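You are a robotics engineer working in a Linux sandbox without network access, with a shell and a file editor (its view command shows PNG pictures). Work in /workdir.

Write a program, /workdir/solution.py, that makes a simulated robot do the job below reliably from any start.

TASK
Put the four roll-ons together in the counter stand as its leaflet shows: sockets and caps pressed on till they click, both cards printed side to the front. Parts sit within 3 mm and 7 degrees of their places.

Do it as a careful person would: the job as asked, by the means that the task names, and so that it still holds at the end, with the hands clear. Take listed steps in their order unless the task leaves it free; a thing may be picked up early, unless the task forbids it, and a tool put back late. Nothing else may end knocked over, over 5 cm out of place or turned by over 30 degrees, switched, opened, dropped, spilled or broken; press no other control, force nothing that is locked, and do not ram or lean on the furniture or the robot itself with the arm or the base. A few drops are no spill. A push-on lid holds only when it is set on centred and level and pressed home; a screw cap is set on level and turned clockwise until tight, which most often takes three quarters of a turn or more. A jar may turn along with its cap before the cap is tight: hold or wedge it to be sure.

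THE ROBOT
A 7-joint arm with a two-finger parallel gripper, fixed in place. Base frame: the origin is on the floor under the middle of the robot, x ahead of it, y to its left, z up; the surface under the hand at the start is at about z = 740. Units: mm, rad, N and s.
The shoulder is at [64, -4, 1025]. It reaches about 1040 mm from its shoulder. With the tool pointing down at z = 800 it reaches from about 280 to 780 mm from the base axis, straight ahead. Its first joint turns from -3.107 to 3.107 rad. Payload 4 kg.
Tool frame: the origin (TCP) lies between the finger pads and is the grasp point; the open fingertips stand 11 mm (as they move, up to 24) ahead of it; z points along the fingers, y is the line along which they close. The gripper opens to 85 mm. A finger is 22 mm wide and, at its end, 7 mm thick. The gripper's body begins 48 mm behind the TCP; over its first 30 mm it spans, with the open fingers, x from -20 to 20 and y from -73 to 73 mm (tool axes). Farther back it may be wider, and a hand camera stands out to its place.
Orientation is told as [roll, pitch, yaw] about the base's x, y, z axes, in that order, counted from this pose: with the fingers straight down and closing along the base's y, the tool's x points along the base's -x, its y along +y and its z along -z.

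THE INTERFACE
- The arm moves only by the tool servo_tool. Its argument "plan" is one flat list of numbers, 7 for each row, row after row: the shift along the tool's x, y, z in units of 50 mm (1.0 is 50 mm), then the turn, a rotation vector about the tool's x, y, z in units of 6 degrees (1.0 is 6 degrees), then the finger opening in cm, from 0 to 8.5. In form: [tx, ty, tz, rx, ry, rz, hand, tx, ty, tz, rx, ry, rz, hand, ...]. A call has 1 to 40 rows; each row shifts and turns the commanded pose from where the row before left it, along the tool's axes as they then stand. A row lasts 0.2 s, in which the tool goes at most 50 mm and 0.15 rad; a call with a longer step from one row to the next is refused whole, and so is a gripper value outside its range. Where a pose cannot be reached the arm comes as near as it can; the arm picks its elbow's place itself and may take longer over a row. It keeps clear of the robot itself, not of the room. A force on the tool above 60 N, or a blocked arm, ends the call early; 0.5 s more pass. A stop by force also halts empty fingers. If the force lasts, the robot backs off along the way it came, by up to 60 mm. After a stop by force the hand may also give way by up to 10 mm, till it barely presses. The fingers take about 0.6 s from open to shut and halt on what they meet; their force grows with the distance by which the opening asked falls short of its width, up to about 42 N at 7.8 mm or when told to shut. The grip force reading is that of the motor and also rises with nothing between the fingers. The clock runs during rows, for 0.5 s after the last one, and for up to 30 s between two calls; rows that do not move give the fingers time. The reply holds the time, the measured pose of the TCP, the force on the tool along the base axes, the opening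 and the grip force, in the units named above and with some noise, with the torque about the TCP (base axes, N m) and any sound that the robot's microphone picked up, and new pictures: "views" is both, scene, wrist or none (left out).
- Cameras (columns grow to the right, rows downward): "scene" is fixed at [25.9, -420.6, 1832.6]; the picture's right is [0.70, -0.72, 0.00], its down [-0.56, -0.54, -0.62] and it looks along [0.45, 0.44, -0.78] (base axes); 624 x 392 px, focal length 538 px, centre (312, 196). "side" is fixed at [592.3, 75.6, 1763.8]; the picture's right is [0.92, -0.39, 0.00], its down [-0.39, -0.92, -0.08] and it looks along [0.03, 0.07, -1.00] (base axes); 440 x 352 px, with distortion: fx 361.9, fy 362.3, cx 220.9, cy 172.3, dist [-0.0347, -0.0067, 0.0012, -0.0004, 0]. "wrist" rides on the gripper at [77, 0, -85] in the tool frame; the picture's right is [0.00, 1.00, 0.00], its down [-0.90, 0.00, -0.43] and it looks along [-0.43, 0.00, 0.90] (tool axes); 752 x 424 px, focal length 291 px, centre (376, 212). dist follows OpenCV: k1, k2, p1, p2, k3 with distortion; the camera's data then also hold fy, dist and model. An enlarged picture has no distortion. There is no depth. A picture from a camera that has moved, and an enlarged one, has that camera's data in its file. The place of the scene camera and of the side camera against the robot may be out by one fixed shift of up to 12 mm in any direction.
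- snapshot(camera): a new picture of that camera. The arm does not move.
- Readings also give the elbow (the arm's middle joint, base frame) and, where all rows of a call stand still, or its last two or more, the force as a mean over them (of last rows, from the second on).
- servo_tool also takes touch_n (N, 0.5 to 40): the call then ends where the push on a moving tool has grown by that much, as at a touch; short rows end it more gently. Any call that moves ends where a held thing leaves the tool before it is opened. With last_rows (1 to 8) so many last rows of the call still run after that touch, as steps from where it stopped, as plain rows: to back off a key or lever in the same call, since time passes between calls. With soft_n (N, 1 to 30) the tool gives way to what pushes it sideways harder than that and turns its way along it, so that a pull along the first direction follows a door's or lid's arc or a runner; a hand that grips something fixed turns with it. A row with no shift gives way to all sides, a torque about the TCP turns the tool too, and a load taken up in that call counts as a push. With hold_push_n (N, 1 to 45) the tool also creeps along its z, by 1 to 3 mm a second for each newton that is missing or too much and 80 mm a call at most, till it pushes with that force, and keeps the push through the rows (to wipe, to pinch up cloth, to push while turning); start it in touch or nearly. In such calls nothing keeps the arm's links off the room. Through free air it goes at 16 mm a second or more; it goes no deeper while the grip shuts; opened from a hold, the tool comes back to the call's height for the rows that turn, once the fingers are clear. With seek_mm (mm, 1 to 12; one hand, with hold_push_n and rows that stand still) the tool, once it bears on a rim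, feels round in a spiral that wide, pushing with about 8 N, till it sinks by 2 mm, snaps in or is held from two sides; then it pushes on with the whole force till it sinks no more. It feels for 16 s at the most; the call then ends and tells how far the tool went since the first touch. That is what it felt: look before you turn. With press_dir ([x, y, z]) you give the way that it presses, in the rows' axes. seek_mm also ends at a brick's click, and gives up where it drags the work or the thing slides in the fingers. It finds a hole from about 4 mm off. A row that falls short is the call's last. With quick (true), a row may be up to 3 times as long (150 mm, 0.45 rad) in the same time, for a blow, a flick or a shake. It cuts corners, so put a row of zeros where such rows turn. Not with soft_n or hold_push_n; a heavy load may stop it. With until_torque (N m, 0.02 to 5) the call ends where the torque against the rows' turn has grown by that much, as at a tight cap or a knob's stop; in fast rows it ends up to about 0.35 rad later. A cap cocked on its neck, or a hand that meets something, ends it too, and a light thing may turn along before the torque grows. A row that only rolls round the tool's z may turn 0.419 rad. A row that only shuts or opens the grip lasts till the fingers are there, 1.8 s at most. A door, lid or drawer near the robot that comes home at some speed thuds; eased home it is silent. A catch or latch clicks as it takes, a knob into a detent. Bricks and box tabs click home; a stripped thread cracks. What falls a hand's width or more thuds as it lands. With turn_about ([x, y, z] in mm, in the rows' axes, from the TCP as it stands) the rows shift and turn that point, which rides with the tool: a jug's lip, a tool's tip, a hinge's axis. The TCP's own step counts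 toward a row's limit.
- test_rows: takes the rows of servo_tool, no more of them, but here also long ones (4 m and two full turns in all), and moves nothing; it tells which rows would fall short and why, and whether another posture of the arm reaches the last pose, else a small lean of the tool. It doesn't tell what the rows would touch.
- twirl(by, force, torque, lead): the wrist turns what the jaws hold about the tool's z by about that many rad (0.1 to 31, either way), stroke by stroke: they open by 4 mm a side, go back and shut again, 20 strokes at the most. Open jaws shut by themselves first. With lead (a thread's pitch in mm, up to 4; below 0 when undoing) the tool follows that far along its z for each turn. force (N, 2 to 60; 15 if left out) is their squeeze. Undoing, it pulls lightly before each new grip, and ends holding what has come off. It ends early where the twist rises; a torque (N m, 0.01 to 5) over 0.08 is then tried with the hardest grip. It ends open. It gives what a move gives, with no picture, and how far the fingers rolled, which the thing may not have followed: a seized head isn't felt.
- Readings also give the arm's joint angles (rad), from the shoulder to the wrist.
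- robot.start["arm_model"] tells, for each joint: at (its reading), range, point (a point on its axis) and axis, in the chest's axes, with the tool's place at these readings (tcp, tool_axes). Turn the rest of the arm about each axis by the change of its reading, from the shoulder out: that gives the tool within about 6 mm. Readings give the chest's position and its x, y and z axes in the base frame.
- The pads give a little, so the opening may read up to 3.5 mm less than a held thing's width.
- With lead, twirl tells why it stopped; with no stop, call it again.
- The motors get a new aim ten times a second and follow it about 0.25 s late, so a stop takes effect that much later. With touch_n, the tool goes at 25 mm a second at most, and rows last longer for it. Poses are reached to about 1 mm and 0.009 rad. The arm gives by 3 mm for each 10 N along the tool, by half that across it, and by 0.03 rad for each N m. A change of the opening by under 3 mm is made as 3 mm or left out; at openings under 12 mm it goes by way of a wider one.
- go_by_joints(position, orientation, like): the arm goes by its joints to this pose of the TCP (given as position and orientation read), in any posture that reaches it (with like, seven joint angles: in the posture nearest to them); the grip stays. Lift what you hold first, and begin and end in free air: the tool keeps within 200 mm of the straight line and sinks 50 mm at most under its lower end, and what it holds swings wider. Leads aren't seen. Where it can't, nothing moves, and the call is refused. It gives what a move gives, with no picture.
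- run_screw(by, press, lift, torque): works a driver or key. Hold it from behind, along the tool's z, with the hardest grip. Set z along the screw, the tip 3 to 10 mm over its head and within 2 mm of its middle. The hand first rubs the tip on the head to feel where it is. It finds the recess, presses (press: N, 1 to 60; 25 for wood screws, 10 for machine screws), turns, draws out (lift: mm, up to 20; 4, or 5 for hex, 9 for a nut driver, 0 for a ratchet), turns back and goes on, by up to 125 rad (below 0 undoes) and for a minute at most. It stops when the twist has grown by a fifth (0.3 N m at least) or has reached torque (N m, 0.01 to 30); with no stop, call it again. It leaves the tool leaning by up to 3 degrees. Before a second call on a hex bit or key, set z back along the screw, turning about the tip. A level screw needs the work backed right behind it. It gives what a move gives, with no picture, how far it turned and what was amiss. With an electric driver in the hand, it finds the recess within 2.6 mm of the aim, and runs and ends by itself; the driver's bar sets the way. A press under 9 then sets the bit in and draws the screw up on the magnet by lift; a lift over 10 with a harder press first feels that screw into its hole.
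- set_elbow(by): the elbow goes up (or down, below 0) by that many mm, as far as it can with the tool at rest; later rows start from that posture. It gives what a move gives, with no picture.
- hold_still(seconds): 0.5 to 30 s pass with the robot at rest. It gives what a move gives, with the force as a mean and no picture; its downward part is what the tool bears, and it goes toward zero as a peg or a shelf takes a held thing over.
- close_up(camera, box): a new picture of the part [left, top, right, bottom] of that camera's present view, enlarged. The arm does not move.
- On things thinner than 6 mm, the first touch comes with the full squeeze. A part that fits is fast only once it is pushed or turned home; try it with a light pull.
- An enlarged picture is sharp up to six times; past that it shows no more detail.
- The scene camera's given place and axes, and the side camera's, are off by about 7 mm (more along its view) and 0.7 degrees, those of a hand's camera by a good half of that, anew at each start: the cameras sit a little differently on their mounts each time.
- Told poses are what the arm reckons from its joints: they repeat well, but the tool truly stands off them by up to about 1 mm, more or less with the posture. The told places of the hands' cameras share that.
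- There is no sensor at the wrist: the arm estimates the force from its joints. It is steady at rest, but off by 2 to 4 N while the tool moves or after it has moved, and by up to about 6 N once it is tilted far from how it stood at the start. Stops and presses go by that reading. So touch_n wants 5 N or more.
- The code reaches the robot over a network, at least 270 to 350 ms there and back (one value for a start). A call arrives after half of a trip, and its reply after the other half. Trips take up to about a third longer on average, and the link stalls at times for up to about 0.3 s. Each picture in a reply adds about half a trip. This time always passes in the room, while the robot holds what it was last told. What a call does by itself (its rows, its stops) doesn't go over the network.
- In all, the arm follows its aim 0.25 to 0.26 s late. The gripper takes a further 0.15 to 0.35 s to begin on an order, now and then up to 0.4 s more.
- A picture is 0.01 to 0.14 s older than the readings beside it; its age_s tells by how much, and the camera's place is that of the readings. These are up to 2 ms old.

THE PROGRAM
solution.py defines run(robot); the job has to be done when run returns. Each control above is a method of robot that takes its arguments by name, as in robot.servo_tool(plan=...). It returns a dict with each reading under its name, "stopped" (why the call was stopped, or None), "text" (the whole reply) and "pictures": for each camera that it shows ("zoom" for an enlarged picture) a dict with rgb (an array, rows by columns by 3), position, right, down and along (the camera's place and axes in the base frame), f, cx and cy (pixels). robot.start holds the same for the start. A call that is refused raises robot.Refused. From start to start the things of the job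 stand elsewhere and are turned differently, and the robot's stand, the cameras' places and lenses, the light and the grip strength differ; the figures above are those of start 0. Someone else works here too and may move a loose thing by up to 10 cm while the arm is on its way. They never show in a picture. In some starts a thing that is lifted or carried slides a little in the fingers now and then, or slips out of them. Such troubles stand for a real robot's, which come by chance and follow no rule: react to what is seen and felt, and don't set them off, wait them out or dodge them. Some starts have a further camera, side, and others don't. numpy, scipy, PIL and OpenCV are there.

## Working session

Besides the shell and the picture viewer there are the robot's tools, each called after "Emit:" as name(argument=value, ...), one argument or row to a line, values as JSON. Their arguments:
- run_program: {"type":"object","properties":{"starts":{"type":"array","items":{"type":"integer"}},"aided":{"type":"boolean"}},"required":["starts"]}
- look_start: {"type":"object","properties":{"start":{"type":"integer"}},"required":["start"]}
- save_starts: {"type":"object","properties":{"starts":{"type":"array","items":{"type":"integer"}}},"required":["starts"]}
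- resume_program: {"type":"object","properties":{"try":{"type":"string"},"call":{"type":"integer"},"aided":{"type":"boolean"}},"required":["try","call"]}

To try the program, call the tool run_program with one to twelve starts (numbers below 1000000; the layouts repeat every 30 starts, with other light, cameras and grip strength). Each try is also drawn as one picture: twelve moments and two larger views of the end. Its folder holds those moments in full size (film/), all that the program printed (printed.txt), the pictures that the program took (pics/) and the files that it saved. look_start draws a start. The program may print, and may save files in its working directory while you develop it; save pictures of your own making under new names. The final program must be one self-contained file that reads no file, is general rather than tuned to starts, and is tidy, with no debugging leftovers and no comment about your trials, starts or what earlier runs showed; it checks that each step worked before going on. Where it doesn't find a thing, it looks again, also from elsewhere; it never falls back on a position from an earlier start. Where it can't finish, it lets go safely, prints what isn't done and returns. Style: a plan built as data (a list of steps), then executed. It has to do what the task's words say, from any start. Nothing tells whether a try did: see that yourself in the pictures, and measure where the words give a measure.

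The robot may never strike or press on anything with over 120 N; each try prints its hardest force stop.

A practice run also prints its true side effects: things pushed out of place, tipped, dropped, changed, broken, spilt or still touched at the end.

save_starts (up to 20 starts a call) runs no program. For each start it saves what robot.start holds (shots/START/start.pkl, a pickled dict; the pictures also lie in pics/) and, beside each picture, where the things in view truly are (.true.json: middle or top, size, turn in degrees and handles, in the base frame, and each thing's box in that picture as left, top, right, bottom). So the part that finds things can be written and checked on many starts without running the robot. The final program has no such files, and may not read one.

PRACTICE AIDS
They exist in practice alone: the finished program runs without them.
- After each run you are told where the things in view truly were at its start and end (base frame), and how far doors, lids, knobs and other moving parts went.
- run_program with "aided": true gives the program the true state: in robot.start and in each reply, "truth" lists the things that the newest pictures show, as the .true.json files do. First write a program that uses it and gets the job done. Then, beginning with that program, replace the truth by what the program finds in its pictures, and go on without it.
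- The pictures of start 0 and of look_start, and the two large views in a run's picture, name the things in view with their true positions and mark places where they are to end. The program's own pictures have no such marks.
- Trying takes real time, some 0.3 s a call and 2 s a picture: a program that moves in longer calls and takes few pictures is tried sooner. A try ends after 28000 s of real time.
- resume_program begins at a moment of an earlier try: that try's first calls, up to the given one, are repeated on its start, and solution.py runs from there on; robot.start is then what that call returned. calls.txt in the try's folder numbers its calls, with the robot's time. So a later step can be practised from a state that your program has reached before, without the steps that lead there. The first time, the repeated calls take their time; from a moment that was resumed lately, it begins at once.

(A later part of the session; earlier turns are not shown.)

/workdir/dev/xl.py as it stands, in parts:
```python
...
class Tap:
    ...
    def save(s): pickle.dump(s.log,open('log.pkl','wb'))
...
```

Emit:
run_program(
  starts=[120,121,122,123,124,125,126,127],
)

```text
start 120: the program ran to its end; ended at 967 s after 475 calls; force stops 0; side effects: none; picture: runs/040_start120/film.png
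truly, at the start (base frame, mm): wooden counter stand middle [615.0, 120.0, 756.0], turned -90.0 degrees; green well plate middle [464.0, 150.0, 748.0], turned 65.0 degrees; green header card middle [678.0, 467.0, 810.0], turned 2.0 degrees; yellow ticket middle [544.0, 460.0, 768.0], turned 2.0 degrees; brown roll-on bottle middle [617.0, 369.0, 772.0], turned 122.0 degrees; white roller ball middle [510.0, -184.0, 752.0], turned 31.0 degrees; brown roll-on bottle middle [452.0, 400.0, 772.0], turned 119.0 degrees; white roller ball middle [771.0, -160.0, 752.0], turned -103.0 degrees; brown roll-on bottle middle [717.0, 382.0, 772.0], turned 1.0 degrees; white roller ball middle [712.0, 253.0, 752.0], turned -112.0 degrees; brown roll-on bottle middle [844.0, 378.0, 772.0], turned 86.0 degrees; white roller ball middle [724.0, 171.0, 752.0], turned -45.0 degrees; white ball socket middle [514.0, 373.0, 750.0], turned -82.0 degrees; orange cap middle [447.0, -140.0, 760.0], turned -120.0 degrees; white ball socket middle [534.0, 319.0, 750.0], turned 29.0 degrees; orange cap middle [569.0, -140.0, 760.0], turned -81.0 degrees
truly, at the end (base frame, mm): wooden counter stand middle [615.0, 120.0, 756.0], turned -90.0 degrees; green well plate middle [614.0, 121.0, 764.0], turned 90.0 degrees; green header card middle [660.0, 119.0, 818.0], turned -90.0 degrees; yellow ticket middle [569.0, 121.0, 776.0], turned -90.0 degrees; brown roll-on bottle middle [615.0, 148.0, 788.0], turned 122.0 degrees; white roller ball middle [615.0, 94.0, 831.0], turned 7.0 degrees; brown roll-on bottle middle [614.0, 94.0, 788.0], turned 119.0 degrees; white roller ball middle [615.0, 40.0, 831.0], turned -105.0 degrees; brown roll-on bottle middle [615.0, 40.0, 788.0], turned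 1.0 degrees; white roller ball middle [615.0, 148.0, 831.0], turned -109.0 degrees; brown roll-on bottle middle [614.0, 203.0, 788.0], turned 57.0 degrees; white roller ball middle [614.0, 203.0, 831.0], turned -47.0 degrees; white ball socket middle [615.0, 40.0, 822.0], turned -82.0 degrees; orange cap middle [614.0, 94.0, 828.0], turned -121.0 degrees; white ball socket middle [614.0, 203.0, 822.0], turned 29.0 degrees; orange cap middle [615.0, 148.0, 828.0], turned -84.0 degrees
All steps are done.

start 121: the program ran to its end; ended at 943 s after 458 calls; force stops 0; side effects: none; picture: runs/040_start121/film.png
truly, at the start (base frame, mm): wooden counter stand middle [583.0, 68.0, 756.0], turned -92.0 degrees; green well plate middle [366.0, 21.0, 748.0], turned 35.0 degrees; green header card middle [596.0, 438.0, 810.0], turned -3.0 degrees; yellow ticket middle [462.0, 444.0, 768.0], turned -3.0 degrees; brown roll-on bottle middle [710.0, 81.0, 772.0], turned -133.0 degrees; white roller ball middle [355.0, -157.0, 752.0], turned -152.0 degrees; brown roll-on bottle middle [406.0, 351.0, 772.0], turned 71.0 degrees; white roller ball middle [684.0, -18.0, 752.0], turned 97.0 degrees; brown roll-on bottle middle [413.0, 271.0, 772.0], turned 2.0 degrees; white roller ball middle [705.0, -232.0, 752.0], turned -123.0 degrees; brown roll-on bottle middle [498.0, 362.0, 772.0], turned 135.0 degrees; white roller ball middle [707.0, 197.0, 752.0], turned 129.0 degrees; white ball socket middle [406.0, 189.0, 750.0], turned -67.0 degrees; orange cap middle [457.0, -207.0, 760.0], turned -100.0 degrees; white ball socket middle [474.0, 205.0, 750.0], turned 86.0 degrees; orange cap middle [565.0, -218.0, 760.0], turned -67.0 degrees
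truly, at the end (base frame, mm): wooden counter stand middle [583.0, 68.0, 756.0], turned -92.0 degrees; green well plate middle [584.0, 67.0, 764.0], turned 88.0 degrees; green header card middle [628.0, 67.0, 818.0], turned -92.0 degrees; yellow ticket middle [537.0, 68.0, 776.0], turned -92.0 degrees; brown roll-on bottle middle [586.0, 148.0, 788.0], turned -149.0 degrees; white roller ball middle [583.0, 40.0, 831.0], turned -160.0 degrees; brown roll-on bottle middle [585.0, 95.0, 788.0], turned 70.0 degrees; white roller ball middle [585.0, 95.0, 831.0], turned 95.0 degrees; brown roll-on bottle middle [581.0, -15.0, 788.0], turned 0.0 degrees; white roller ball middle [586.0, 148.0, 831.0], turned -141.0 degrees; brown roll-on bottle middle [583.0, 40.0, 788.0], turned 134.0 degrees; white roller ball middle [581.0, -15.0, 831.0], turned 128.0 degrees; white ball socket middle [586.0, 148.0, 822.0], turned -69.0 degrees; orange cap middle [583.0, 40.0, 828.0], turned -102.0 degrees; white ball socket middle [585.0, 95.0, 822.0], turned 84.0 degrees; orange cap middle [581.0, -15.0, 828.0], turned -69.0 degrees
All steps are done.

start 122: the program ran to its end; ended at 923 s after 458 calls; force stops 0; side effects: none; picture: runs/040_start122/film.png
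truly, at the start (base frame, mm): wooden counter stand middle [610.0, 39.0, 756.0], turned -88.0 degrees; green well plate middle [374.0, -32.0, 748.0], turned -8.0 degrees; green header card middle [604.0, 379.0, 810.0], turned -1.0 degrees; yellow ticket middle [470.0, 379.0, 768.0], turned -1.0 degrees; brown roll-on bottle middle [529.0, 280.0, 772.0], turned 163.0 degrees; white roller ball middle [434.0, -272.0, 752.0], turned -19.0 degrees; brown roll-on bottle middle [441.0, 90.0, 772.0], turned 139.0 degrees; white roller ball middle [484.0, -115.0, 752.0], turned 169.0 degrees; brown roll-on bottle middle [719.0, 123.0, 772.0], turned -96.0 degrees; white roller ball middle [712.0, -13.0, 752.0], turned -136.0 degrees; brown roll-on bottle middle [786.0, 269.0, 772.0], turned -117.0 degrees; white roller ball middle [796.0, -288.0, 752.0], turned -164.0 degrees; white ball socket middle [507.0, 220.0, 750.0], turned -97.0 degrees; orange cap middle [494.0, -250.0, 760.0], turned -99.0 degrees; white ball socket middle [590.0, 233.0, 750.0], turned -95.0 degrees; orange cap middle [571.0, -292.0, 760.0], turned -77.0 degrees
truly, at the end (base frame, mm): wooden counter stand middle [610.0, 39.0, 756.0], turned -88.0 degrees; green well plate middle [611.0, 38.0, 764.0], turned -88.0 degrees; green header card middle [655.0, 41.0, 818.0], turned -88.0 degrees; yellow ticket middle [565.0, 36.0, 776.0], turned -88.0 degrees; brown roll-on bottle middle [610.0, 65.0, 788.0], turned 165.0 degrees; white roller ball middle [610.0, 65.0, 831.0], turned -15.0 degrees; brown roll-on bottle middle [612.0, 11.0, 788.0], turned 141.0 degrees; white roller ball middle [611.0, 11.0, 831.0], turned 137.0 degrees; brown roll-on bottle middle [614.0, -44.0, 788.0], turned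 -79.0 degrees; white roller ball middle [615.0, -44.0, 831.0], turned -136.0 degrees; brown roll-on bottle middle [608.0, 119.0, 788.0], turned -158.0 degrees; white roller ball middle [608.0, 119.0, 831.0], turned 164.0 degrees; white ball socket middle [612.0, 11.0, 822.0], turned -94.0 degrees; orange cap middle [612.0, 11.0, 828.0], turned -97.0 degrees; white ball socket middle [608.0, 119.0, 822.0], turned -93.0 degrees; orange cap middle [608.0, 119.0, 828.0], turned -75.0 degrees
All steps are done.

start 123: the program ran to its end; ended at 1022 s after 493 calls; force stops 0; side effects: none; picture: runs/040_start123/film.png
truly, at the start (base frame, mm): wooden counter stand middle [602.0, -13.0, 756.0], turned -92.0 degrees; green well plate middle [370.0, -50.0, 748.0], turned -31.0 degrees; green header card middle [653.0, 302.0, 810.0], turned 1.0 degrees; yellow ticket middle [519.0, 297.0, 768.0], turned 1.0 degrees; brown roll-on bottle middle [407.0, 144.0, 772.0], turned -98.0 degrees; white roller ball middle [488.0, -395.0, 752.0], turned -163.0 degrees; brown roll-on bottle middle [715.0, -52.0, 772.0], turned -28.0 degrees; white roller ball middle [422.0, -335.0, 752.0], turned -88.0 degrees; brown roll-on bottle middle [708.0, 224.0, 772.0], turned 15.0 degrees; white roller ball middle [757.0, -338.0, 752.0], turned 120.0 degrees; brown roll-on bottle middle [702.0, 83.0, 772.0], turned -164.0 degrees; white roller ball middle [367.0, -203.0, 752.0], turned 115.0 degrees; white ball socket middle [575.0, 233.0, 750.0], turned -55.0 degrees; orange cap middle [477.0, -277.0, 760.0], turned -77.0 degrees; white ball socket middle [448.0, 84.0, 750.0], turned 4.0 degrees; orange cap middle [549.0, -309.0, 760.0], turned -102.0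 degrees
truly, at the end (base frame, mm): wooden counter stand middle [602.0, -13.0, 756.0], turned -92.0 degrees; green well plate middle [602.0, -13.0, 764.0], turned -93.0 degrees; green header card middle [647.0, -13.0, 818.0], turned -92.0 degrees; yellow ticket middle [557.0, -11.0, 776.0], turned -92.0 degrees; brown roll-on bottle middle [601.0, -41.0, 788.0], turned -100.0 degrees; white roller ball middle [599.0, -95.0, 831.0], turned -166.0 degrees; brown roll-on bottle middle [605.0, 68.0, 788.0], turned -61.0 degrees; white roller ball middle [603.0, 14.0, 831.0], turned -92.0 degrees; brown roll-on bottle middle [599.0, -95.0, 788.0], turned 12.0 degrees; white roller ball middle [605.0, 68.0, 831.0], turned 117.0 degrees; brown roll-on bottle middle [603.0, 14.0, 788.0], turned 164.0 degrees; white roller ball middle [601.0, -41.0, 831.0], turned 109.0 degrees; white ball socket middle [605.0, 68.0, 822.0], turned -58.0 degrees; orange cap middle [603.0, 14.0, 828.0], turned -79.0 degrees; white ball socket middle [603.0, 14.0, 822.0], turned 2.0 degrees; orange cap middle [601.0, -41.0, 828.0], turned -105.0 degrees
All steps are done.

start 124: the program ran to its end; ended at 1091 s after 515 calls; force stops 0; side effects: none; picture: runs/040_start124/film.png
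truly, at the start (base frame, mm): wooden counter stand middle [615.0, 70.0, 756.0], turned -90.0 degrees; green well plate middle [377.0, 129.0, 748.0], turned 166.0 degrees; green header card middle [738.0, 454.0, 810.0], turned -1.0 degrees; yellow ticket middle [604.0, 454.0, 768.0], turned -1.0 degrees; brown roll-on bottle middle [716.0, 191.0, 772.0], turned -85.0 degrees; white roller ball middle [498.0, -23.0, 752.0], turned 107.0 degrees; brown roll-on bottle middle [413.0, 361.0, 772.0], turned 42.0 degrees; white roller ball middle [730.0, -103.0, 759.0], turned -58.0 degrees; brown roll-on bottle middle [722.0, -20.0, 772.0], turned -76.0 degrees; white roller ball middle [469.0, -322.0, 752.0], turned -80.0 degrees; brown roll-on bottle middle [502.0, 340.0, 772.0], turned 8.0 degrees; white roller ball middle [424.0, 29.0, 752.0], turned -107.0 degrees; white ball socket middle [566.0, 318.0, 750.0], turned -117.0 degrees; orange cap middle [421.0, -140.0, 760.0], turned -17.0 degrees; white ball socket middle [500.0, 285.0, 750.0], turned -74.0 degrees; orange cap middle [509.0, -179.0, 760.0], turned -100.0 degrees
truly, at the end (base frame, mm): wooden counter stand middle [615.0, 70.0, 756.0], turned -90.0 degrees; green well plate middle [616.0, 71.0, 764.0], turned 90.0 degrees; green header card middle [660.0, 71.0, 818.0], turned -90.0 degrees; yellow ticket middle [569.0, 70.0, 776.0], turned -90.0 degrees; brown roll-on bottle middle [615.0, -9.0, 788.0], turned -69.0 degrees; white roller ball middle [616.0, 98.0, 831.0], turned 90.0 degrees; brown roll-on bottle middle [616.0, 43.0, 788.0], turned 42.0 degrees; white roller ball middle [615.0, 152.0, 831.0], turned -19.0 degrees; brown roll-on bottle middle [615.0, 152.0, 788.0], turned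 -106.0 degrees; white roller ball middle [615.0, -9.0, 831.0], turned -81.0 degrees; brown roll-on bottle middle [616.0, 99.0, 788.0], turned 8.0 degrees; white roller ball middle [617.0, 44.0, 831.0], turned -95.0 degrees; white ball socket middle [616.0, 43.0, 822.0], turned -117.0 degrees; orange cap middle [616.0, 99.0, 828.0], turned -16.0 degrees; white ball socket middle [616.0, 99.0, 822.0], turned -73.0 degrees; orange cap middle [616.0, 43.0, 828.0], turned -100.0 degrees
plate: the plate is not where it was
All steps are done.

start 125: the program ran to its end; ended at 975 s after 450 calls; force stops 0; side effects: none; picture: runs/040_start125/film.png
truly, at the start (base frame, mm): wooden counter stand middle [615.0, -30.0, 756.0], turned -90.0 degrees; green well plate middle [367.0, 8.0, 748.0], turned 58.0 degrees; green header card middle [694.0, 274.0, 810.0], turned -10.0 degrees; yellow ticket middle [562.0, 294.0, 768.0], turned -10.0 degrees; brown roll-on bottle middle [454.0, 268.0, 772.0], turned -5.0 degrees; white roller ball middle [719.0, -178.0, 752.0], turned -121.0 degrees; brown roll-on bottle middle [499.0, 11.0, 772.0], turned -156.0 degrees; white roller ball middle [705.0, -131.0, 752.0], turned -61.0 degrees; brown roll-on bottle middle [730.0, 106.0, 772.0], turned -108.0 degrees; white roller ball middle [710.0, -312.0, 752.0], turned 83.0 degrees; brown roll-on bottle middle [734.0, -72.0, 772.0], turned 168.0 degrees; white roller ball middle [521.0, -151.0, 752.0], turned -51.0 degrees; white ball socket middle [518.0, 110.0, 750.0], turned -109.0 degrees; orange cap middle [476.0, -295.0, 760.0], turned -107.0 degrees; white ball socket middle [514.0, 172.0, 750.0], turned -92.0 degrees; orange cap middle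 [547.0, -315.0, 760.0], turned -93.0 degrees
truly, at the end (base frame, mm): wooden counter stand middle [615.0, -30.0, 756.0], turned -90.0 degrees; green well plate middle [616.0, -30.0, 764.0], turned 90.0 degrees; green header card middle [660.0, -29.0, 818.0], turned -90.0 degrees; yellow ticket middle [570.0, -29.0, 776.0], turned -90.0 degrees; brown roll-on bottle middle [616.0, -2.0, 788.0], turned -20.0 degrees; white roller ball middle [616.0, -2.0, 831.0], turned -118.0 degrees; brown roll-on bottle middle [616.0, -57.0, 788.0], turned -156.0 degrees; white roller ball middle [617.0, -111.0, 831.0], turned -30.0 degrees; brown roll-on bottle middle [617.0, -111.0, 788.0], turned -78.0 degrees; white roller ball middle [616.0, 51.0, 831.0], turned 40.0 degrees; brown roll-on bottle middle [615.0, 51.0, 788.0], turned 134.0 degrees; white roller ball middle [616.0, -56.0, 831.0], turned -58.0 degrees; white ball socket middle [617.0, -111.0, 822.0], turned -110.0 degrees; orange cap middle [616.0, -57.0, 828.0], turned -107.0 degrees; white ball socket middle [616.0, -2.0, 822.0], turned -92.0 degrees; orange cap middle [616.0, -2.0, 828.0], turned -93.0 degrees
All steps are done.

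start 126: the program ran to its end; ended at 915 s after 445 calls; force stops 0; side effects: none; picture: runs/040_start126/film.png
truly, at the start (base frame, mm): wooden counter stand middle [654.0, 170.0, 756.0], turned -80.0 degrees; green well plate middle [512.0, 203.0, 748.0], turned -88.0 degrees; green header card middle [654.0, 549.0, 810.0], turned -2.0 degrees; yellow ticket middle [520.0, 552.0, 768.0], turned -2.0 degrees; brown roll-on bottle middle [407.0, 369.0, 772.0], turned -153.0 degrees; white roller ball middle [392.0, -45.0, 752.0], turned 161.0 degrees; brown roll-on bottle middle [552.0, 434.0, 772.0], turned 162.0 degrees; white roller ball middle [724.0, -83.0, 752.0], turned 61.0 degrees; brown roll-on bottle middle [417.0, 296.0, 772.0], turned 54.0 degrees; white roller ball middle [401.0, 30.0, 752.0], turned -35.0 degrees; brown roll-on bottle middle [652.0, 466.0, 772.0], turned -180.0 degrees; white roller ball middle [357.0, -97.0, 752.0], turned -49.0 degrees; white ball socket middle [478.0, 378.0, 750.0], turned -102.0 degrees; orange cap middle [502.0, -83.0, 760.0], turned -106.0 degrees; white ball socket middle [576.0, 367.0, 750.0], turned -102.0 degrees; orange cap middle [585.0, -113.0, 760.0], turned -73.0 degrees
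truly, at the end (base frame, mm): wooden counter stand middle [654.0, 170.0, 756.0], turned -80.0 degrees; green well plate middle [654.0, 170.0, 764.0], turned -80.0 degrees; green header card middle [698.0, 179.0, 818.0], turned -80.0 degrees; yellow ticket middle [609.0, 161.0, 776.0], turned -80.0 degrees; brown roll-on bottle middle [649.0, 196.0, 788.0], turned -158.0 degrees; white roller ball middle [659.0, 143.0, 831.0], turned 149.0 degrees; brown roll-on bottle middle [659.0, 143.0, 788.0], turned 156.0 degrees; white roller ball middle [640.0, 251.0, 831.0], turned 53.0 degrees; brown roll-on bottle middle [668.0, 90.0, 788.0], turned 49.0 degrees; white roller ball middle [649.0, 196.0, 831.0], turned -33.0 degrees; brown roll-on bottle middle [640.0, 250.0, 788.0], turned 130.0 degrees; white roller ball middle [668.0, 90.0, 831.0], turned -55.0 degrees; white ball socket middle [668.0, 90.0, 822.0], turned -106.0 degrees; orange cap middle [659.0, 143.0, 829.0], turned -112.0 degrees; white ball socket middle [649.0, 196.0, 822.0], turned -106.0 degrees; orange cap middle [649.0, 196.0, 828.0], turned -77.0 degrees
All steps are done.

start 127: the program ran to its end; ended at 997 s after 469 calls; force stops 0; side effects: none; picture: runs/040_start127/film.png
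truly, at the start (base frame, mm): wooden counter stand middle [600.0, 45.0, 756.0], turned -92.0 degrees; green well plate middle [495.0, 70.0, 748.0], turned -90.0 degrees; green header card middle [743.0, 432.0, 810.0], turned -7.0 degrees; yellow ticket middle [609.0, 446.0, 768.0], turned -7.0 degrees; brown roll-on bottle middle [366.0, 242.0, 772.0], turned 108.0 degrees; white roller ball middle [365.0, 45.0, 752.0], turned -56.0 degrees; brown roll-on bottle middle [362.0, 112.0, 772.0], turned -86.0 degrees; white roller ball middle [705.0, 28.0, 752.0], turned -111.0 degrees; brown roll-on bottle middle [934.0, 275.0, 772.0], turned 76.0 degrees; white roller ball middle [583.0, -209.0, 752.0], turned 75.0 degrees; brown roll-on bottle middle [703.0, 102.0, 772.0], turned 67.0 degrees; white roller ball middle [815.0, -296.0, 752.0], turned 174.0 degrees; white ball socket middle [471.0, 234.0, 750.0], turned -114.0 degrees; orange cap middle [416.0, -102.0, 760.0], turned -108.0 degrees; white ball socket middle [590.0, 263.0, 750.0], turned -76.0 degrees; orange cap middle [503.0, -226.0, 760.0], turned -77.0 degrees
truly, at the end (base frame, mm): wooden counter stand middle [600.0, 45.0, 756.0], turned -92.0 degrees; green well plate middle [601.0, 45.0, 764.0], turned -92.0 degrees; green header card middle [645.0, 44.0, 818.0], turned -92.0 degrees; yellow ticket middle [555.0, 46.0, 776.0], turned -92.0 degrees; brown roll-on bottle middle [601.0, 18.0, 788.0], turned 106.0 degrees; brown roll-on bottle middle [603.0, 72.0, 788.0], turned -87.0 degrees; white roller ball middle [599.0, -36.0, 831.0], turned -113.0 degrees; brown roll-on bottle middle [603.0, 127.0, 788.0], turned 44.0 degrees; white roller ball middle [603.0, 73.0, 831.0], turned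 71.0 degrees; brown roll-on bottle middle [599.0, -36.0, 788.0], turned 96.0 degrees; white roller ball middle [602.0, 127.0, 831.0], turned -176.0 degrees; white ball socket middle [601.0, 18.0, 822.0], turned -115.0 degrees; orange cap middle [603.0, 72.0, 828.0], turned -109.0 degrees; white ball socket middle [603.0, 72.0, 822.0], turned -78.0 degrees; orange cap middle [601.0, 18.0, 828.0], turned -80.0 degrees; white ball socket middle [599.0, -36.0, 822.0], turned -70.0 degrees
All steps are done.
```

View /workdir/runs/040_start127/film.png

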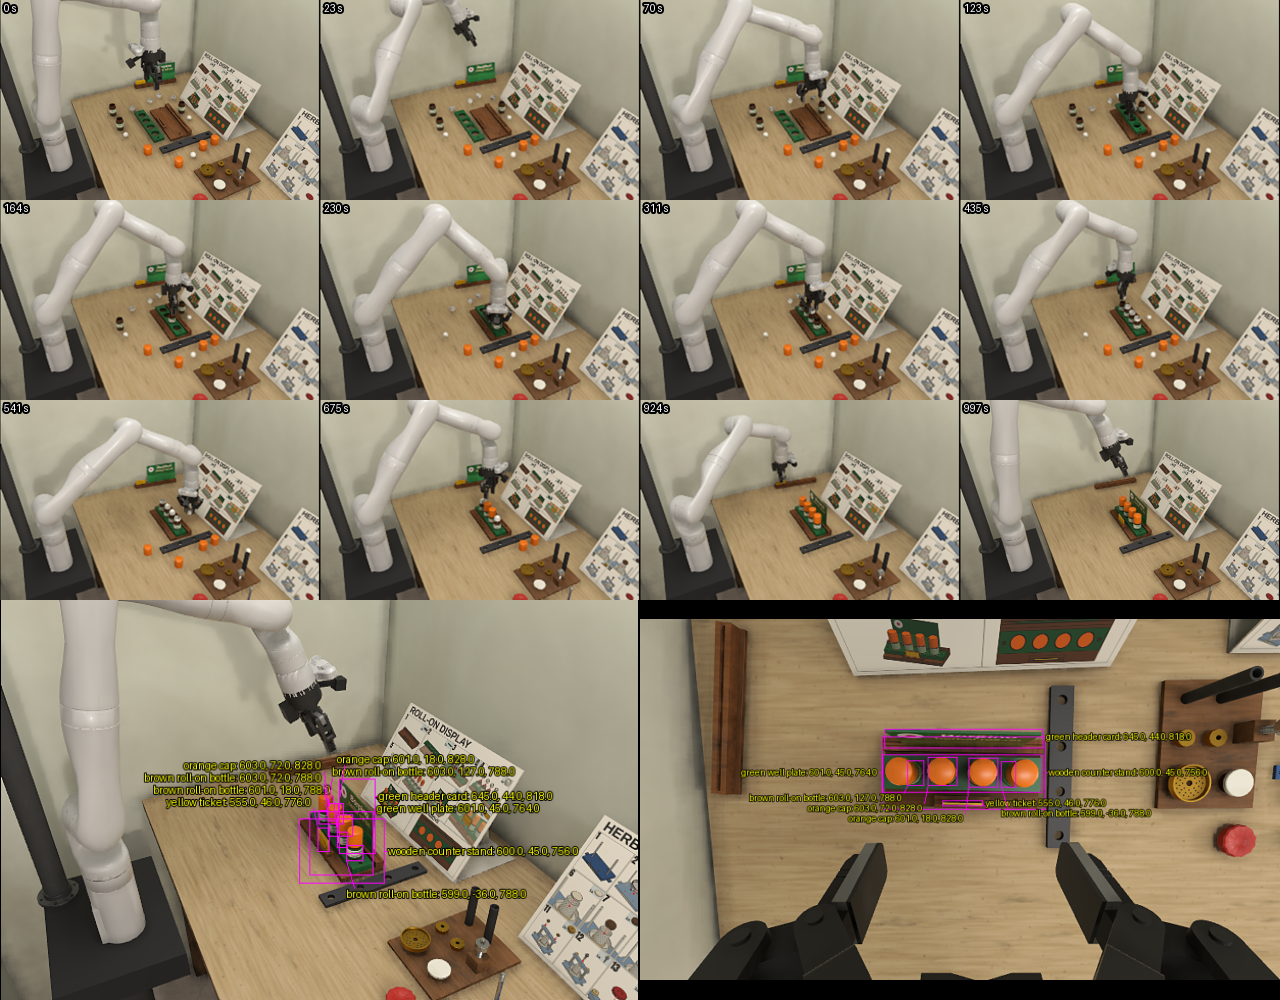

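```bash
cd /workdir; ls runs/040_start127 runs/040_start127/film; ls runs/040_start127/pics | wc -l; sed -n 1,5p runs/040_start127/calls.txt; for s in 120 121 122 123 124 125 126 127; do echo $s snaps $(grep -c -i "snap\b\|click" runs/040_start$s/calls.txt) thuds $(grep -c thud runs/040_start$s/calls.txt); done
```

```text
runs/040_start127:
calls.txt
film
film.png
pics
printed.txt
solution.py

runs/040_start127/film:
00_0s.png
01_23s.png
02_70s.png
03_123s.png
04_164s.png
05_230s.png
06_311s.png
07_435s.png
08_541s.png
09_675s.png
10_924s.png
11_997s.png
298
1 6.3 s servo_tool
2 7.4 s servo_tool
3 7.7 s snapshot
4 11.1 s servo_tool
5 11.4 s snapshot
120 snaps 0 thuds 0
121 snaps 0 thuds 0
122 snaps 0 thuds 0
123 snaps 0 thuds 0
124 snaps 0 thuds 0
125 snaps 0 thuds 0
126 snaps 0 thuds 0
127 snaps 0 thuds 0
```

```bash
cd /workdir; python3 - <<'P'
from PIL import Image
a=[Image.open(f'runs/040_start127/film/{n}.png') for n in ('08_541s','09_675s','11_997s')]
print(a[0].size)
w,h=a[0].size
box=(int(w*.40),int(h*.42),int(w*.68),int(h*.80))
c=[i.crop(box).resize((420,360),Image.LANCZOS) for i in a]
o=Image.new('RGB',(1260,360))
for k,i in enumerate(c): o.paste(i,(420*k,0))
o.save('v/a.png')
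P
```

```text
(640, 400)
```

View /workdir/v/a.png

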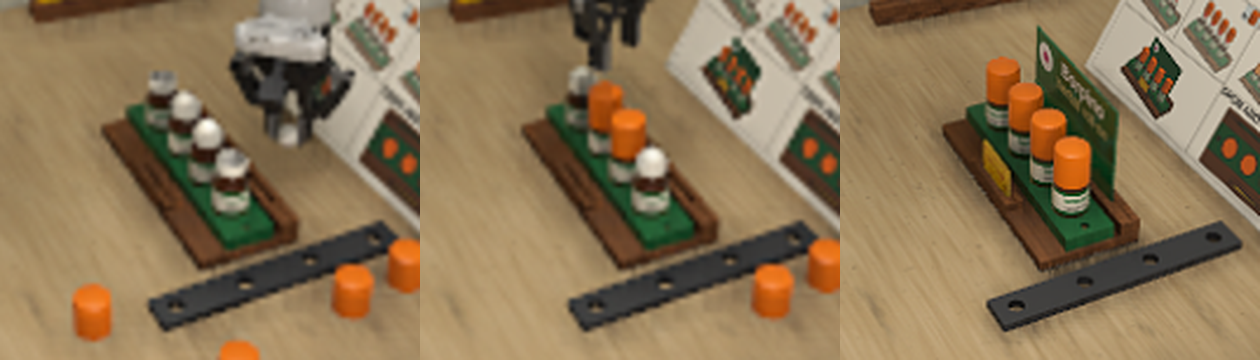

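Emit:
run_program(
  starts=[128,129,130,131,132,133,134,135],
)

```text
start 128: the program ran to its end; ended at 1059 s after 512 calls; force stops 0; side effects: none; picture: runs/041_start128/film.png
truly, at the start (base frame, mm): wooden counter stand middle [615.0, 170.0, 756.0], turned -90.0 degrees; green well plate middle [425.0, 71.0, 748.0], turned 91.0 degrees; green header card middle [606.0, 525.0, 810.0], turned -2.0 degrees; yellow ticket middle [472.0, 528.0, 768.0], turned -2.0 degrees; brown roll-on bottle middle [425.0, 422.0, 772.0], turned 56.0 degrees; white roller ball middle [337.0, 173.0, 752.0], turned 60.0 degrees; brown roll-on bottle middle [397.0, 358.0, 772.0], turned 2.0 degrees; white roller ball middle [461.0, -157.0, 752.0], turned 127.0 degrees; brown roll-on bottle middle [492.0, 437.0, 772.0], turned 160.0 degrees; white roller ball middle [733.0, 235.0, 752.0], turned 63.0 degrees; brown roll-on bottle middle [496.0, 118.0, 772.0], turned -110.0 degrees; white roller ball middle [495.0, 11.0, 752.0], turned -120.0 degrees; white ball socket middle [469.0, 331.0, 750.0], turned 109.0 degrees; orange cap middle [398.0, -97.0, 760.0], turned -81.0 degrees; white ball socket middle [526.0, 326.0, 750.0], turned -95.0 degrees; orange cap middle [557.0, -89.0, 760.0], turned -119.0 degrees
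truly, at the end (base frame, mm): wooden counter stand middle [615.0, 170.0, 756.0], turned -90.0 degrees; green well plate middle [616.0, 170.0, 764.0], turned 90.0 degrees; green header card middle [661.0, 171.0, 818.0], turned -90.0 degrees; yellow ticket middle [569.0, 171.0, 776.0], turned -90.0 degrees; brown roll-on bottle middle [615.0, 89.0, 788.0], turned 56.0 degrees; white roller ball middle [616.0, 197.0, 831.0], turned 65.0 degrees; brown roll-on bottle middle [616.0, 197.0, 788.0], turned 18.0 degrees; white roller ball middle [616.0, 143.0, 831.0], turned 137.0 degrees; brown roll-on bottle middle [616.0, 251.0, 788.0], turned 160.0 degrees; white roller ball middle [616.0, 250.0, 831.0], turned 32.0 degrees; brown roll-on bottle middle [616.0, 143.0, 788.0], turned -109.0 degrees; white roller ball middle [615.0, 88.0, 831.0], turned -145.0 degrees; white ball socket middle [615.0, 89.0, 822.0], turned 110.0 degrees; orange cap middle [616.0, 143.0, 828.0], turned -81.0 degrees; white ball socket middle [616.0, 251.0, 822.0], turned -107.0 degrees; orange cap middle [616.0, 197.0, 828.0], turned -118.0 degrees
socket 1: the socket is not where it was
All steps are done.

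start 129: the program ran to its end; ended at 991 s after 465 calls; force stops 0; side effects: none; picture: runs/041_start129/film.png
truly, at the start (base frame, mm): wooden counter stand middle [615.0, 71.0, 756.0], turned -89.0 degrees; green well plate middle [502.0, 78.0, 748.0], turned 87.0 degrees; green header card middle [643.0, 406.0, 810.0], turned 2.0 degrees; yellow ticket middle [510.0, 398.0, 768.0], turned 2.0 degrees; brown roll-on bottle middle [376.0, 267.0, 772.0], turned 85.0 degrees; white roller ball middle [407.0, -251.0, 752.0], turned 84.0 degrees; brown roll-on bottle middle [390.0, 139.0, 772.0], turned -137.0 degrees; white roller ball middle [563.0, -106.0, 752.0], turned -140.0 degrees; brown roll-on bottle middle [633.0, 333.0, 772.0], turned 17.0 degrees; white roller ball middle [720.0, -83.0, 752.0], turned -15.0 degrees; brown roll-on bottle middle [658.0, 470.0, 772.0], turned -180.0 degrees; white roller ball middle [726.0, 115.0, 752.0], turned -19.0 degrees; white ball socket middle [554.0, 326.0, 750.0], turned -82.0 degrees; orange cap middle [425.0, -196.0, 760.0], turned -75.0 degrees; white ball socket middle [513.0, 258.0, 750.0], turned 18.0 degrees; orange cap middle [581.0, -229.0, 760.0], turned -79.0 degrees
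truly, at the end (base frame, mm): wooden counter stand middle [615.0, 71.0, 756.0], turned -89.0 degrees; green well plate middle [615.0, 71.0, 764.0], turned 91.0 degrees; green header card middle [660.0, 72.0, 818.0], turned -89.0 degrees; yellow ticket middle [569.0, 71.0, 776.0], turned -89.0 degrees; brown roll-on bottle middle [616.0, 45.0, 788.0], turned 86.0 degrees; white roller ball middle [616.0, 45.0, 831.0], turned 80.0 degrees; brown roll-on bottle middle [616.0, 99.0, 788.0], turned -137.0 degrees; white roller ball middle [615.0, 153.0, 831.0], turned -140.0 degrees; brown roll-on bottle middle [617.0, -9.0, 788.0], turned 18.0 degrees; white roller ball middle [616.0, 99.0, 831.0], turned -23.0 degrees; brown roll-on bottle middle [615.0, 153.0, 788.0], turned -179.0 degrees; white roller ball middle [617.0, -9.0, 831.0], turned -16.0 degrees; white ball socket middle [616.0, 99.0, 822.0], turned -81.0 degrees; orange cap middle [616.0, 45.0, 828.0], turned -74.0 degrees; white ball socket middle [615.0, 153.0, 822.0], turned 19.0 degrees; orange cap middle [615.0, 153.0, 828.0], turned -79.0 degrees
All steps are done.

start 130: the program ran to its end; ended at 963 s after 455 calls; force stops 0; side effects: none; picture: runs/041_start130/film.png
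truly, at the start (base frame, mm): wooden counter stand middle [608.0, 21.0, 756.0], turned -85.0 degrees; green well plate middle [488.0, 21.0, 748.0], turned -88.0 degrees; green header card middle [615.0, 344.0, 810.0], turned 8.0 degrees; yellow ticket middle [483.0, 323.0, 768.0], turned 8.0 degrees; brown roll-on bottle middle [311.0, 229.0, 772.0], turned -126.0 degrees; white roller ball middle [366.0, 0.0, 752.0], turned -95.0 degrees; brown roll-on bottle middle [791.0, 301.0, 772.0], turned 106.0 degrees; white roller ball middle [390.0, -79.0, 752.0], turned 88.0 degrees; brown roll-on bottle middle [423.0, 248.0, 772.0], turned -65.0 degrees; white roller ball middle [411.0, 98.0, 752.0], turned 99.0 degrees; brown roll-on bottle middle [594.0, 414.0, 772.0], turned 72.0 degrees; white roller ball middle [711.0, 94.0, 752.0], turned -40.0 degrees; white ball socket middle [510.0, 208.0, 750.0], turned -97.0 degrees; orange cap middle [359.0, -154.0, 760.0], turned -111.0 degrees; white ball socket middle [560.0, 248.0, 750.0], turned -96.0 degrees; orange cap middle [471.0, -237.0, 760.0], turned -84.0 degrees
truly, at the end (base frame, mm): wooden counter stand middle [608.0, 21.0, 756.0], turned -85.0 degrees; green well plate middle [609.0, 21.0, 764.0], turned -85.0 degrees; green header card middle [653.0, 26.0, 818.0], turned -85.0 degrees; yellow ticket middle [563.0, 17.0, 776.0], turned -85.0 degrees; brown roll-on bottle middle [606.0, 48.0, 788.0], turned -120.0 degrees; white roller ball middle [607.0, 48.0, 831.0], turned -92.0 degrees; brown roll-on bottle middle [617.0, -60.0, 788.0], turned 157.0 degrees; white roller ball middle [612.0, -6.0, 831.0], turned 53.0 degrees; brown roll-on bottle middle [611.0, -6.0, 788.0], turned -60.0 degrees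; white roller ball middle [617.0, -60.0, 831.0], turned 106.0 degrees; brown roll-on bottle middle [602.0, 102.0, 788.0], turned 77.0 degrees; white roller ball middle [603.0, 101.0, 831.0], turned -49.0 degrees; white ball socket middle [617.0, -60.0, 822.0], turned -92.0 degrees; orange cap middle [611.0, -6.0, 828.0], turned -106.0 degrees; white ball socket middle [611.0, -6.0, 822.0], turned -92.0 degrees; orange cap middle [607.0, 48.0, 829.0], turned -79.0 degrees
All steps are done.

start 131: the program ran to its end; ended at 1097 s after 509 calls; force stops 0; side effects: none; picture: runs/041_start131/film.png
truly, at the start (base frame, mm): wooden counter stand middle [609.0, -55.0, 756.0], turned -91.0 degrees; green well plate middle [372.0, 26.0, 748.0], turned -163.0 degrees; green header card middle [726.0, 300.0, 810.0], turned -13.0 degrees; yellow ticket middle [595.0, 328.0, 768.0], turned -13.0 degrees; brown roll-on bottle middle [735.0, 103.0, 772.0], turned 104.0 degrees; white roller ball middle [445.0, -351.0, 752.0], turned 68.0 degrees; brown roll-on bottle middle [412.0, 153.0, 772.0], turned -61.0 degrees; white roller ball middle [486.0, -297.0, 752.0], turned 167.0 degrees; brown roll-on bottle middle [732.0, -46.0, 772.0], turned 179.0 degrees; white roller ball middle [430.0, -97.0, 752.0], turned 90.0 degrees; brown roll-on bottle middle [729.0, 28.0, 772.0], turned 135.0 degrees; white roller ball middle [402.0, -154.0, 752.0], turned 53.0 degrees; white ball socket middle [480.0, 175.0, 750.0], turned -81.0 degrees; orange cap middle [428.0, -216.0, 760.0], turned -115.0 degrees; white ball socket middle [535.0, 145.0, 750.0], turned 115.0 degrees; orange cap middle [554.0, -287.0, 760.0], turned -147.0 degrees
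truly, at the end (base frame, mm): wooden counter stand middle [609.0, -55.0, 756.0], turned -91.0 degrees; green well plate middle [608.0, -54.0, 764.0], turned -91.0 degrees; green header card middle [654.0, -55.0, 818.0], turned -91.0 degrees; yellow ticket middle [563.0, -54.0, 776.0], turned -91.0 degrees; brown roll-on bottle middle [609.0, -27.0, 788.0], turned 73.0 degrees; white roller ball middle [607.0, -135.0, 831.0], turned 62.0 degrees; brown roll-on bottle middle [608.0, -82.0, 788.0], turned -64.0 degrees; white roller ball middle [610.0, 27.0, 831.0], turned 165.0 degrees; brown roll-on bottle middle [607.0, -136.0, 788.0], turned -152.0 degrees; white roller ball middle [608.0, -82.0, 831.0], turned 90.0 degrees; brown roll-on bottle middle [611.0, 27.0, 788.0], turned 104.0 degrees; white roller ball middle [609.0, -27.0, 831.0], turned 63.0 degrees; white ball socket middle [608.0, -82.0, 822.0], turned -84.0 degrees; orange cap middle [607.0, -136.0, 828.0], turned -86.0 degrees; white ball socket middle [607.0, -136.0, 822.0], turned 114.0 degrees; orange cap middle [608.0, -82.0, 828.0], turned -152.0 degrees
cap 4: the cap is not where it was
All steps are done.

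start 132: the program ran to its end; ended at 955 s after 450 calls; force stops 0; side effects: none; picture: runs/041_start132/film.png
truly, at the start (base frame, mm): wooden counter stand middle [611.0, -24.0, 756.0], turned -89.0 degrees; green well plate middle [356.0, -78.0, 748.0], turned -12.0 degrees; green header card middle [719.0, 336.0, 810.0], turned 7.0 degrees; yellow ticket middle [586.0, 317.0, 768.0], turned 7.0 degrees; brown roll-on bottle middle [556.0, 227.0, 772.0], turned -19.0 degrees; white roller ball middle [826.0, -324.0, 752.0], turned 154.0 degrees; brown roll-on bottle middle [437.0, 273.0, 772.0], turned -56.0 degrees; white roller ball middle [381.0, -171.0, 752.0], turned 107.0 degrees; brown roll-on bottle middle [308.0, 299.0, 772.0], turned -133.0 degrees; white roller ball middle [709.0, -17.0, 752.0], turned -40.0 degrees; brown roll-on bottle middle [757.0, 241.0, 772.0], turned -110.0 degrees; white roller ball middle [484.0, -425.0, 752.0], turned -155.0 degrees; white ball socket middle [436.0, 104.0, 750.0], turned 98.0 degrees; orange cap middle [507.0, -296.0, 760.0], turned -80.0 degrees; white ball socket middle [514.0, 140.0, 750.0], turned -76.0 degrees; orange cap middle [566.0, -317.0, 760.0], turned -76.0 degrees
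truly, at the end (base frame, mm): wooden counter stand middle [611.0, -24.0, 756.0], turned -89.0 degrees; green well plate middle [612.0, -24.0, 764.0], turned -89.0 degrees; green header card middle [657.0, -22.0, 818.0], turned -89.0 degrees; yellow ticket middle [566.0, -24.0, 776.0], turned -89.0 degrees; brown roll-on bottle middle [612.0, 3.0, 788.0], turned -18.0 degrees; white roller ball middle [611.0, 57.0, 831.0], turned 127.0 degrees; brown roll-on bottle middle [614.0, -106.0, 788.0], turned -55.0 degrees; brown roll-on bottle middle [613.0, -52.0, 788.0], turned -133.0 degrees; white roller ball middle [614.0, -105.0, 831.0], turned -43.0 degrees; brown roll-on bottle middle [611.0, 58.0, 788.0], turned -139.0 degrees; white roller ball middle [613.0, -51.0, 831.0], turned -156.0 degrees; white ball socket middle [612.0, 3.0, 822.0], turned 100.0 degrees; orange cap middle [612.0, 3.0, 829.0], turned -78.0 degrees; white ball socket middle [614.0, -106.0, 822.0], turned -76.0 degrees; orange cap middle [613.0, -52.0, 828.0], turned -76.0 degrees; white ball socket middle [611.0, 58.0, 822.0], turned -109.0 degrees
All steps are done.

start 133: the program ran to its end; ended at 970 s after 459 calls; force stops 0; side effects: none; picture: runs/041_start133/film.png
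truly, at the start (base frame, mm): wooden counter stand middle [621.0, 8.0, 756.0], turned -90.0 degrees; green well plate middle [412.0, 26.0, 748.0], turned 20.0 degrees; green header card middle [708.0, 366.0, 810.0], turned 0.0 degrees; yellow ticket middle [574.0, 363.0, 768.0], turned 0.0 degrees; brown roll-on bottle middle [461.0, 339.0, 772.0], turned -168.0 degrees; white roller ball middle [722.0, 65.0, 752.0], turned -69.0 degrees; brown roll-on bottle middle [527.0, 264.0, 772.0], turned -102.0 degrees; white roller ball middle [652.0, -234.0, 752.0], turned -62.0 degrees; brown roll-on bottle middle [315.0, 166.0, 772.0], turned -74.0 degrees; white roller ball middle [519.0, -105.0, 752.0], turned 125.0 degrees; brown roll-on bottle middle [632.0, 287.0, 772.0], turned -30.0 degrees; white roller ball middle [728.0, -86.0, 752.0], turned -26.0 degrees; white ball socket middle [485.0, 191.0, 750.0], turned -79.0 degrees; orange cap middle [484.0, -242.0, 760.0], turned -70.0 degrees; white ball socket middle [594.0, 188.0, 750.0], turned 115.0 degrees; orange cap middle [579.0, -255.0, 760.0], turned -89.0 degrees
truly, at the end (base frame, mm): wooden counter stand middle [621.0, 8.0, 756.0], turned -90.0 degrees; green well plate middle [622.0, 8.0, 764.0], turned 90.0 degrees; green header card middle [667.0, 9.0, 818.0], turned -90.0 degrees; yellow ticket middle [576.0, 8.0, 776.0], turned -90.0 degrees; brown roll-on bottle middle [622.0, -73.0, 788.0], turned -168.0 degrees; white roller ball middle [623.0, 89.0, 831.0], turned -85.0 degrees; brown roll-on bottle middle [622.0, -20.0, 788.0], turned -102.0 degrees; white roller ball middle [622.0, -20.0, 831.0], turned -70.0 degrees; brown roll-on bottle middle [621.0, 34.0, 788.0], turned -75.0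 degrees; white roller ball middle [621.0, 34.0, 831.0], turned 116.0 degrees; brown roll-on bottle middle [623.0, 89.0, 788.0], turned -30.0 degrees; white roller ball middle [622.0, -73.0, 831.0], turned 3.0 degrees; white ball socket middle [622.0, -73.0, 822.0], turned -79.0 degrees; orange cap middle [622.0, -20.0, 828.0], turned -69.0 degrees; white ball socket middle [621.0, 34.0, 822.0], turned 115.0 degrees; orange cap middle [621.0, 34.0, 828.0], turned -89.0 degrees
All steps are done.

start 134: the program ran to its end; ended at 985 s after 461 calls; force stops 0; side effects: none; picture: runs/041_start134/film.png
truly, at the start (base frame, mm): wooden counter stand middle [673.0, 104.0, 756.0], turned -85.0 degrees; green well plate middle [419.0, 20.0, 748.0], turned -107.0 degrees; green header card middle [761.0, 460.0, 810.0], turned 6.0 degrees; yellow ticket middle [628.0, 444.0, 768.0], turned 6.0 degrees; brown roll-on bottle middle [640.0, 379.0, 772.0], turned 66.0 degrees; white roller ball middle [549.0, 32.0, 752.0], turned 48.0 degrees; brown roll-on bottle middle [406.0, 186.0, 772.0], turned 78.0 degrees; white roller ball middle [543.0, 127.0, 752.0], turned -18.0 degrees; brown roll-on bottle middle [490.0, 349.0, 772.0], turned 9.0 degrees; white roller ball middle [554.0, -237.0, 752.0], turned -91.0 degrees; brown roll-on bottle middle [850.0, 341.0, 772.0], turned -58.0 degrees; white roller ball middle [791.0, 123.0, 752.0], turned 165.0 degrees; white ball socket middle [481.0, 233.0, 750.0], turned -89.0 degrees; orange cap middle [541.0, -127.0, 760.0], turned -100.0 degrees; white ball socket middle [575.0, 282.0, 750.0], turned -87.0 degrees; orange cap middle [624.0, -156.0, 760.0], turned -77.0 degrees
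truly, at the end (base frame, mm): wooden counter stand middle [673.0, 104.0, 756.0], turned -85.0 degrees; green well plate middle [673.0, 105.0, 764.0], turned -85.0 degrees; green header card middle [718.0, 109.0, 818.0], turned -85.0 degrees; yellow ticket middle [628.0, 102.0, 776.0], turned -85.0 degrees; brown roll-on bottle middle [680.0, 23.0, 788.0], turned 55.0 degrees; white roller ball middle [675.0, 78.0, 831.0], turned 59.0 degrees; brown roll-on bottle middle [671.0, 131.0, 788.0], turned 83.0 degrees; white roller ball middle [671.0, 131.0, 831.0], turned -20.0 degrees; brown roll-on bottle middle [675.0, 78.0, 788.0], turned 13.0 degrees; white roller ball middle [680.0, 23.0, 831.0], turned -56.0 degrees; brown roll-on bottle middle [667.0, 185.0, 788.0], turned -113.0 degrees; white roller ball middle [667.0, 185.0, 831.0], turned 176.0 degrees; white ball socket middle [680.0, 23.0, 822.0], turned -83.0 degrees; orange cap middle [675.0, 78.0, 828.0], turned -95.0 degrees; white ball socket middle [671.0, 131.0, 822.0], turned -75.0 degrees; orange cap middle [671.0, 131.0, 828.0], turned -71.0 degrees
All steps are done.

start 135: the program ran to its end; ended at 969 s after 458 calls; force stops 0; side effects: none; picture: runs/041_start135/film.png
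truly, at the start (base frame, mm): wooden counter stand middle [615.0, -30.0, 756.0], turned -90.0 degrees; green well plate middle [401.0, -9.0, 748.0], turned -39.0 degrees; green header card middle [753.0, 324.0, 810.0], turned -1.0 degrees; yellow ticket middle [619.0, 323.0, 768.0], turned -1.0 degrees; brown roll-on bottle middle [681.0, 233.0, 772.0], turned 23.0 degrees; white roller ball middle [710.0, -101.0, 752.0], turned -32.0 degrees; brown roll-on bottle middle [525.0, 275.0, 772.0], turned 9.0 degrees; white roller ball middle [732.0, -14.0, 752.0], turned 21.0 degrees; brown roll-on bottle middle [448.0, 251.0, 772.0], turned 170.0 degrees; white roller ball middle [608.0, -188.0, 752.0], turned 114.0 degrees; brown roll-on bottle middle [429.0, 184.0, 772.0], turned -121.0 degrees; white roller ball middle [483.0, -153.0, 752.0], turned 29.0 degrees; white ball socket middle [511.0, 148.0, 750.0], turned -81.0 degrees; orange cap middle [490.0, -306.0, 760.0], turned -76.0 degrees; white ball socket middle [583.0, 152.0, 750.0], turned -65.0 degrees; orange cap middle [579.0, -307.0, 760.0], turned -68.0 degrees
truly, at the end (base frame, mm): wooden counter stand middle [615.0, -30.0, 756.0], turned -90.0 degrees; green well plate middle [615.0, -29.0, 764.0], turned -90.0 degrees; green header card middle [660.0, -30.0, 818.0], turned -90.0 degrees; yellow ticket middle [570.0, -30.0, 776.0], turned -90.0 degrees; brown roll-on bottle middle [615.0, -111.0, 788.0], turned 24.0 degrees; white roller ball middle [615.0, -2.0, 831.0], turned -23.0 degrees; brown roll-on bottle middle [616.0, -57.0, 788.0], turned 9.0 degrees; white roller ball middle [615.0, 53.0, 831.0], turned 65.0 degrees; brown roll-on bottle middle [615.0, -2.0, 788.0], turned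 170.0 degrees; white roller ball middle [615.0, -111.0, 831.0], turned 113.0 degrees; brown roll-on bottle middle [616.0, 53.0, 788.0], turned -120.0 degrees; white roller ball middle [616.0, -57.0, 831.0], turned 27.0 degrees; white ball socket middle [615.0, -2.0, 822.0], turned -81.0 degrees; orange cap middle [616.0, -57.0, 828.0], turned -78.0 degrees; white ball socket middle [616.0, -57.0, 822.0], turned -65.0 degrees; orange cap middle [615.0, -2.0, 828.0], turned -68.0 degrees
All steps are done.
```

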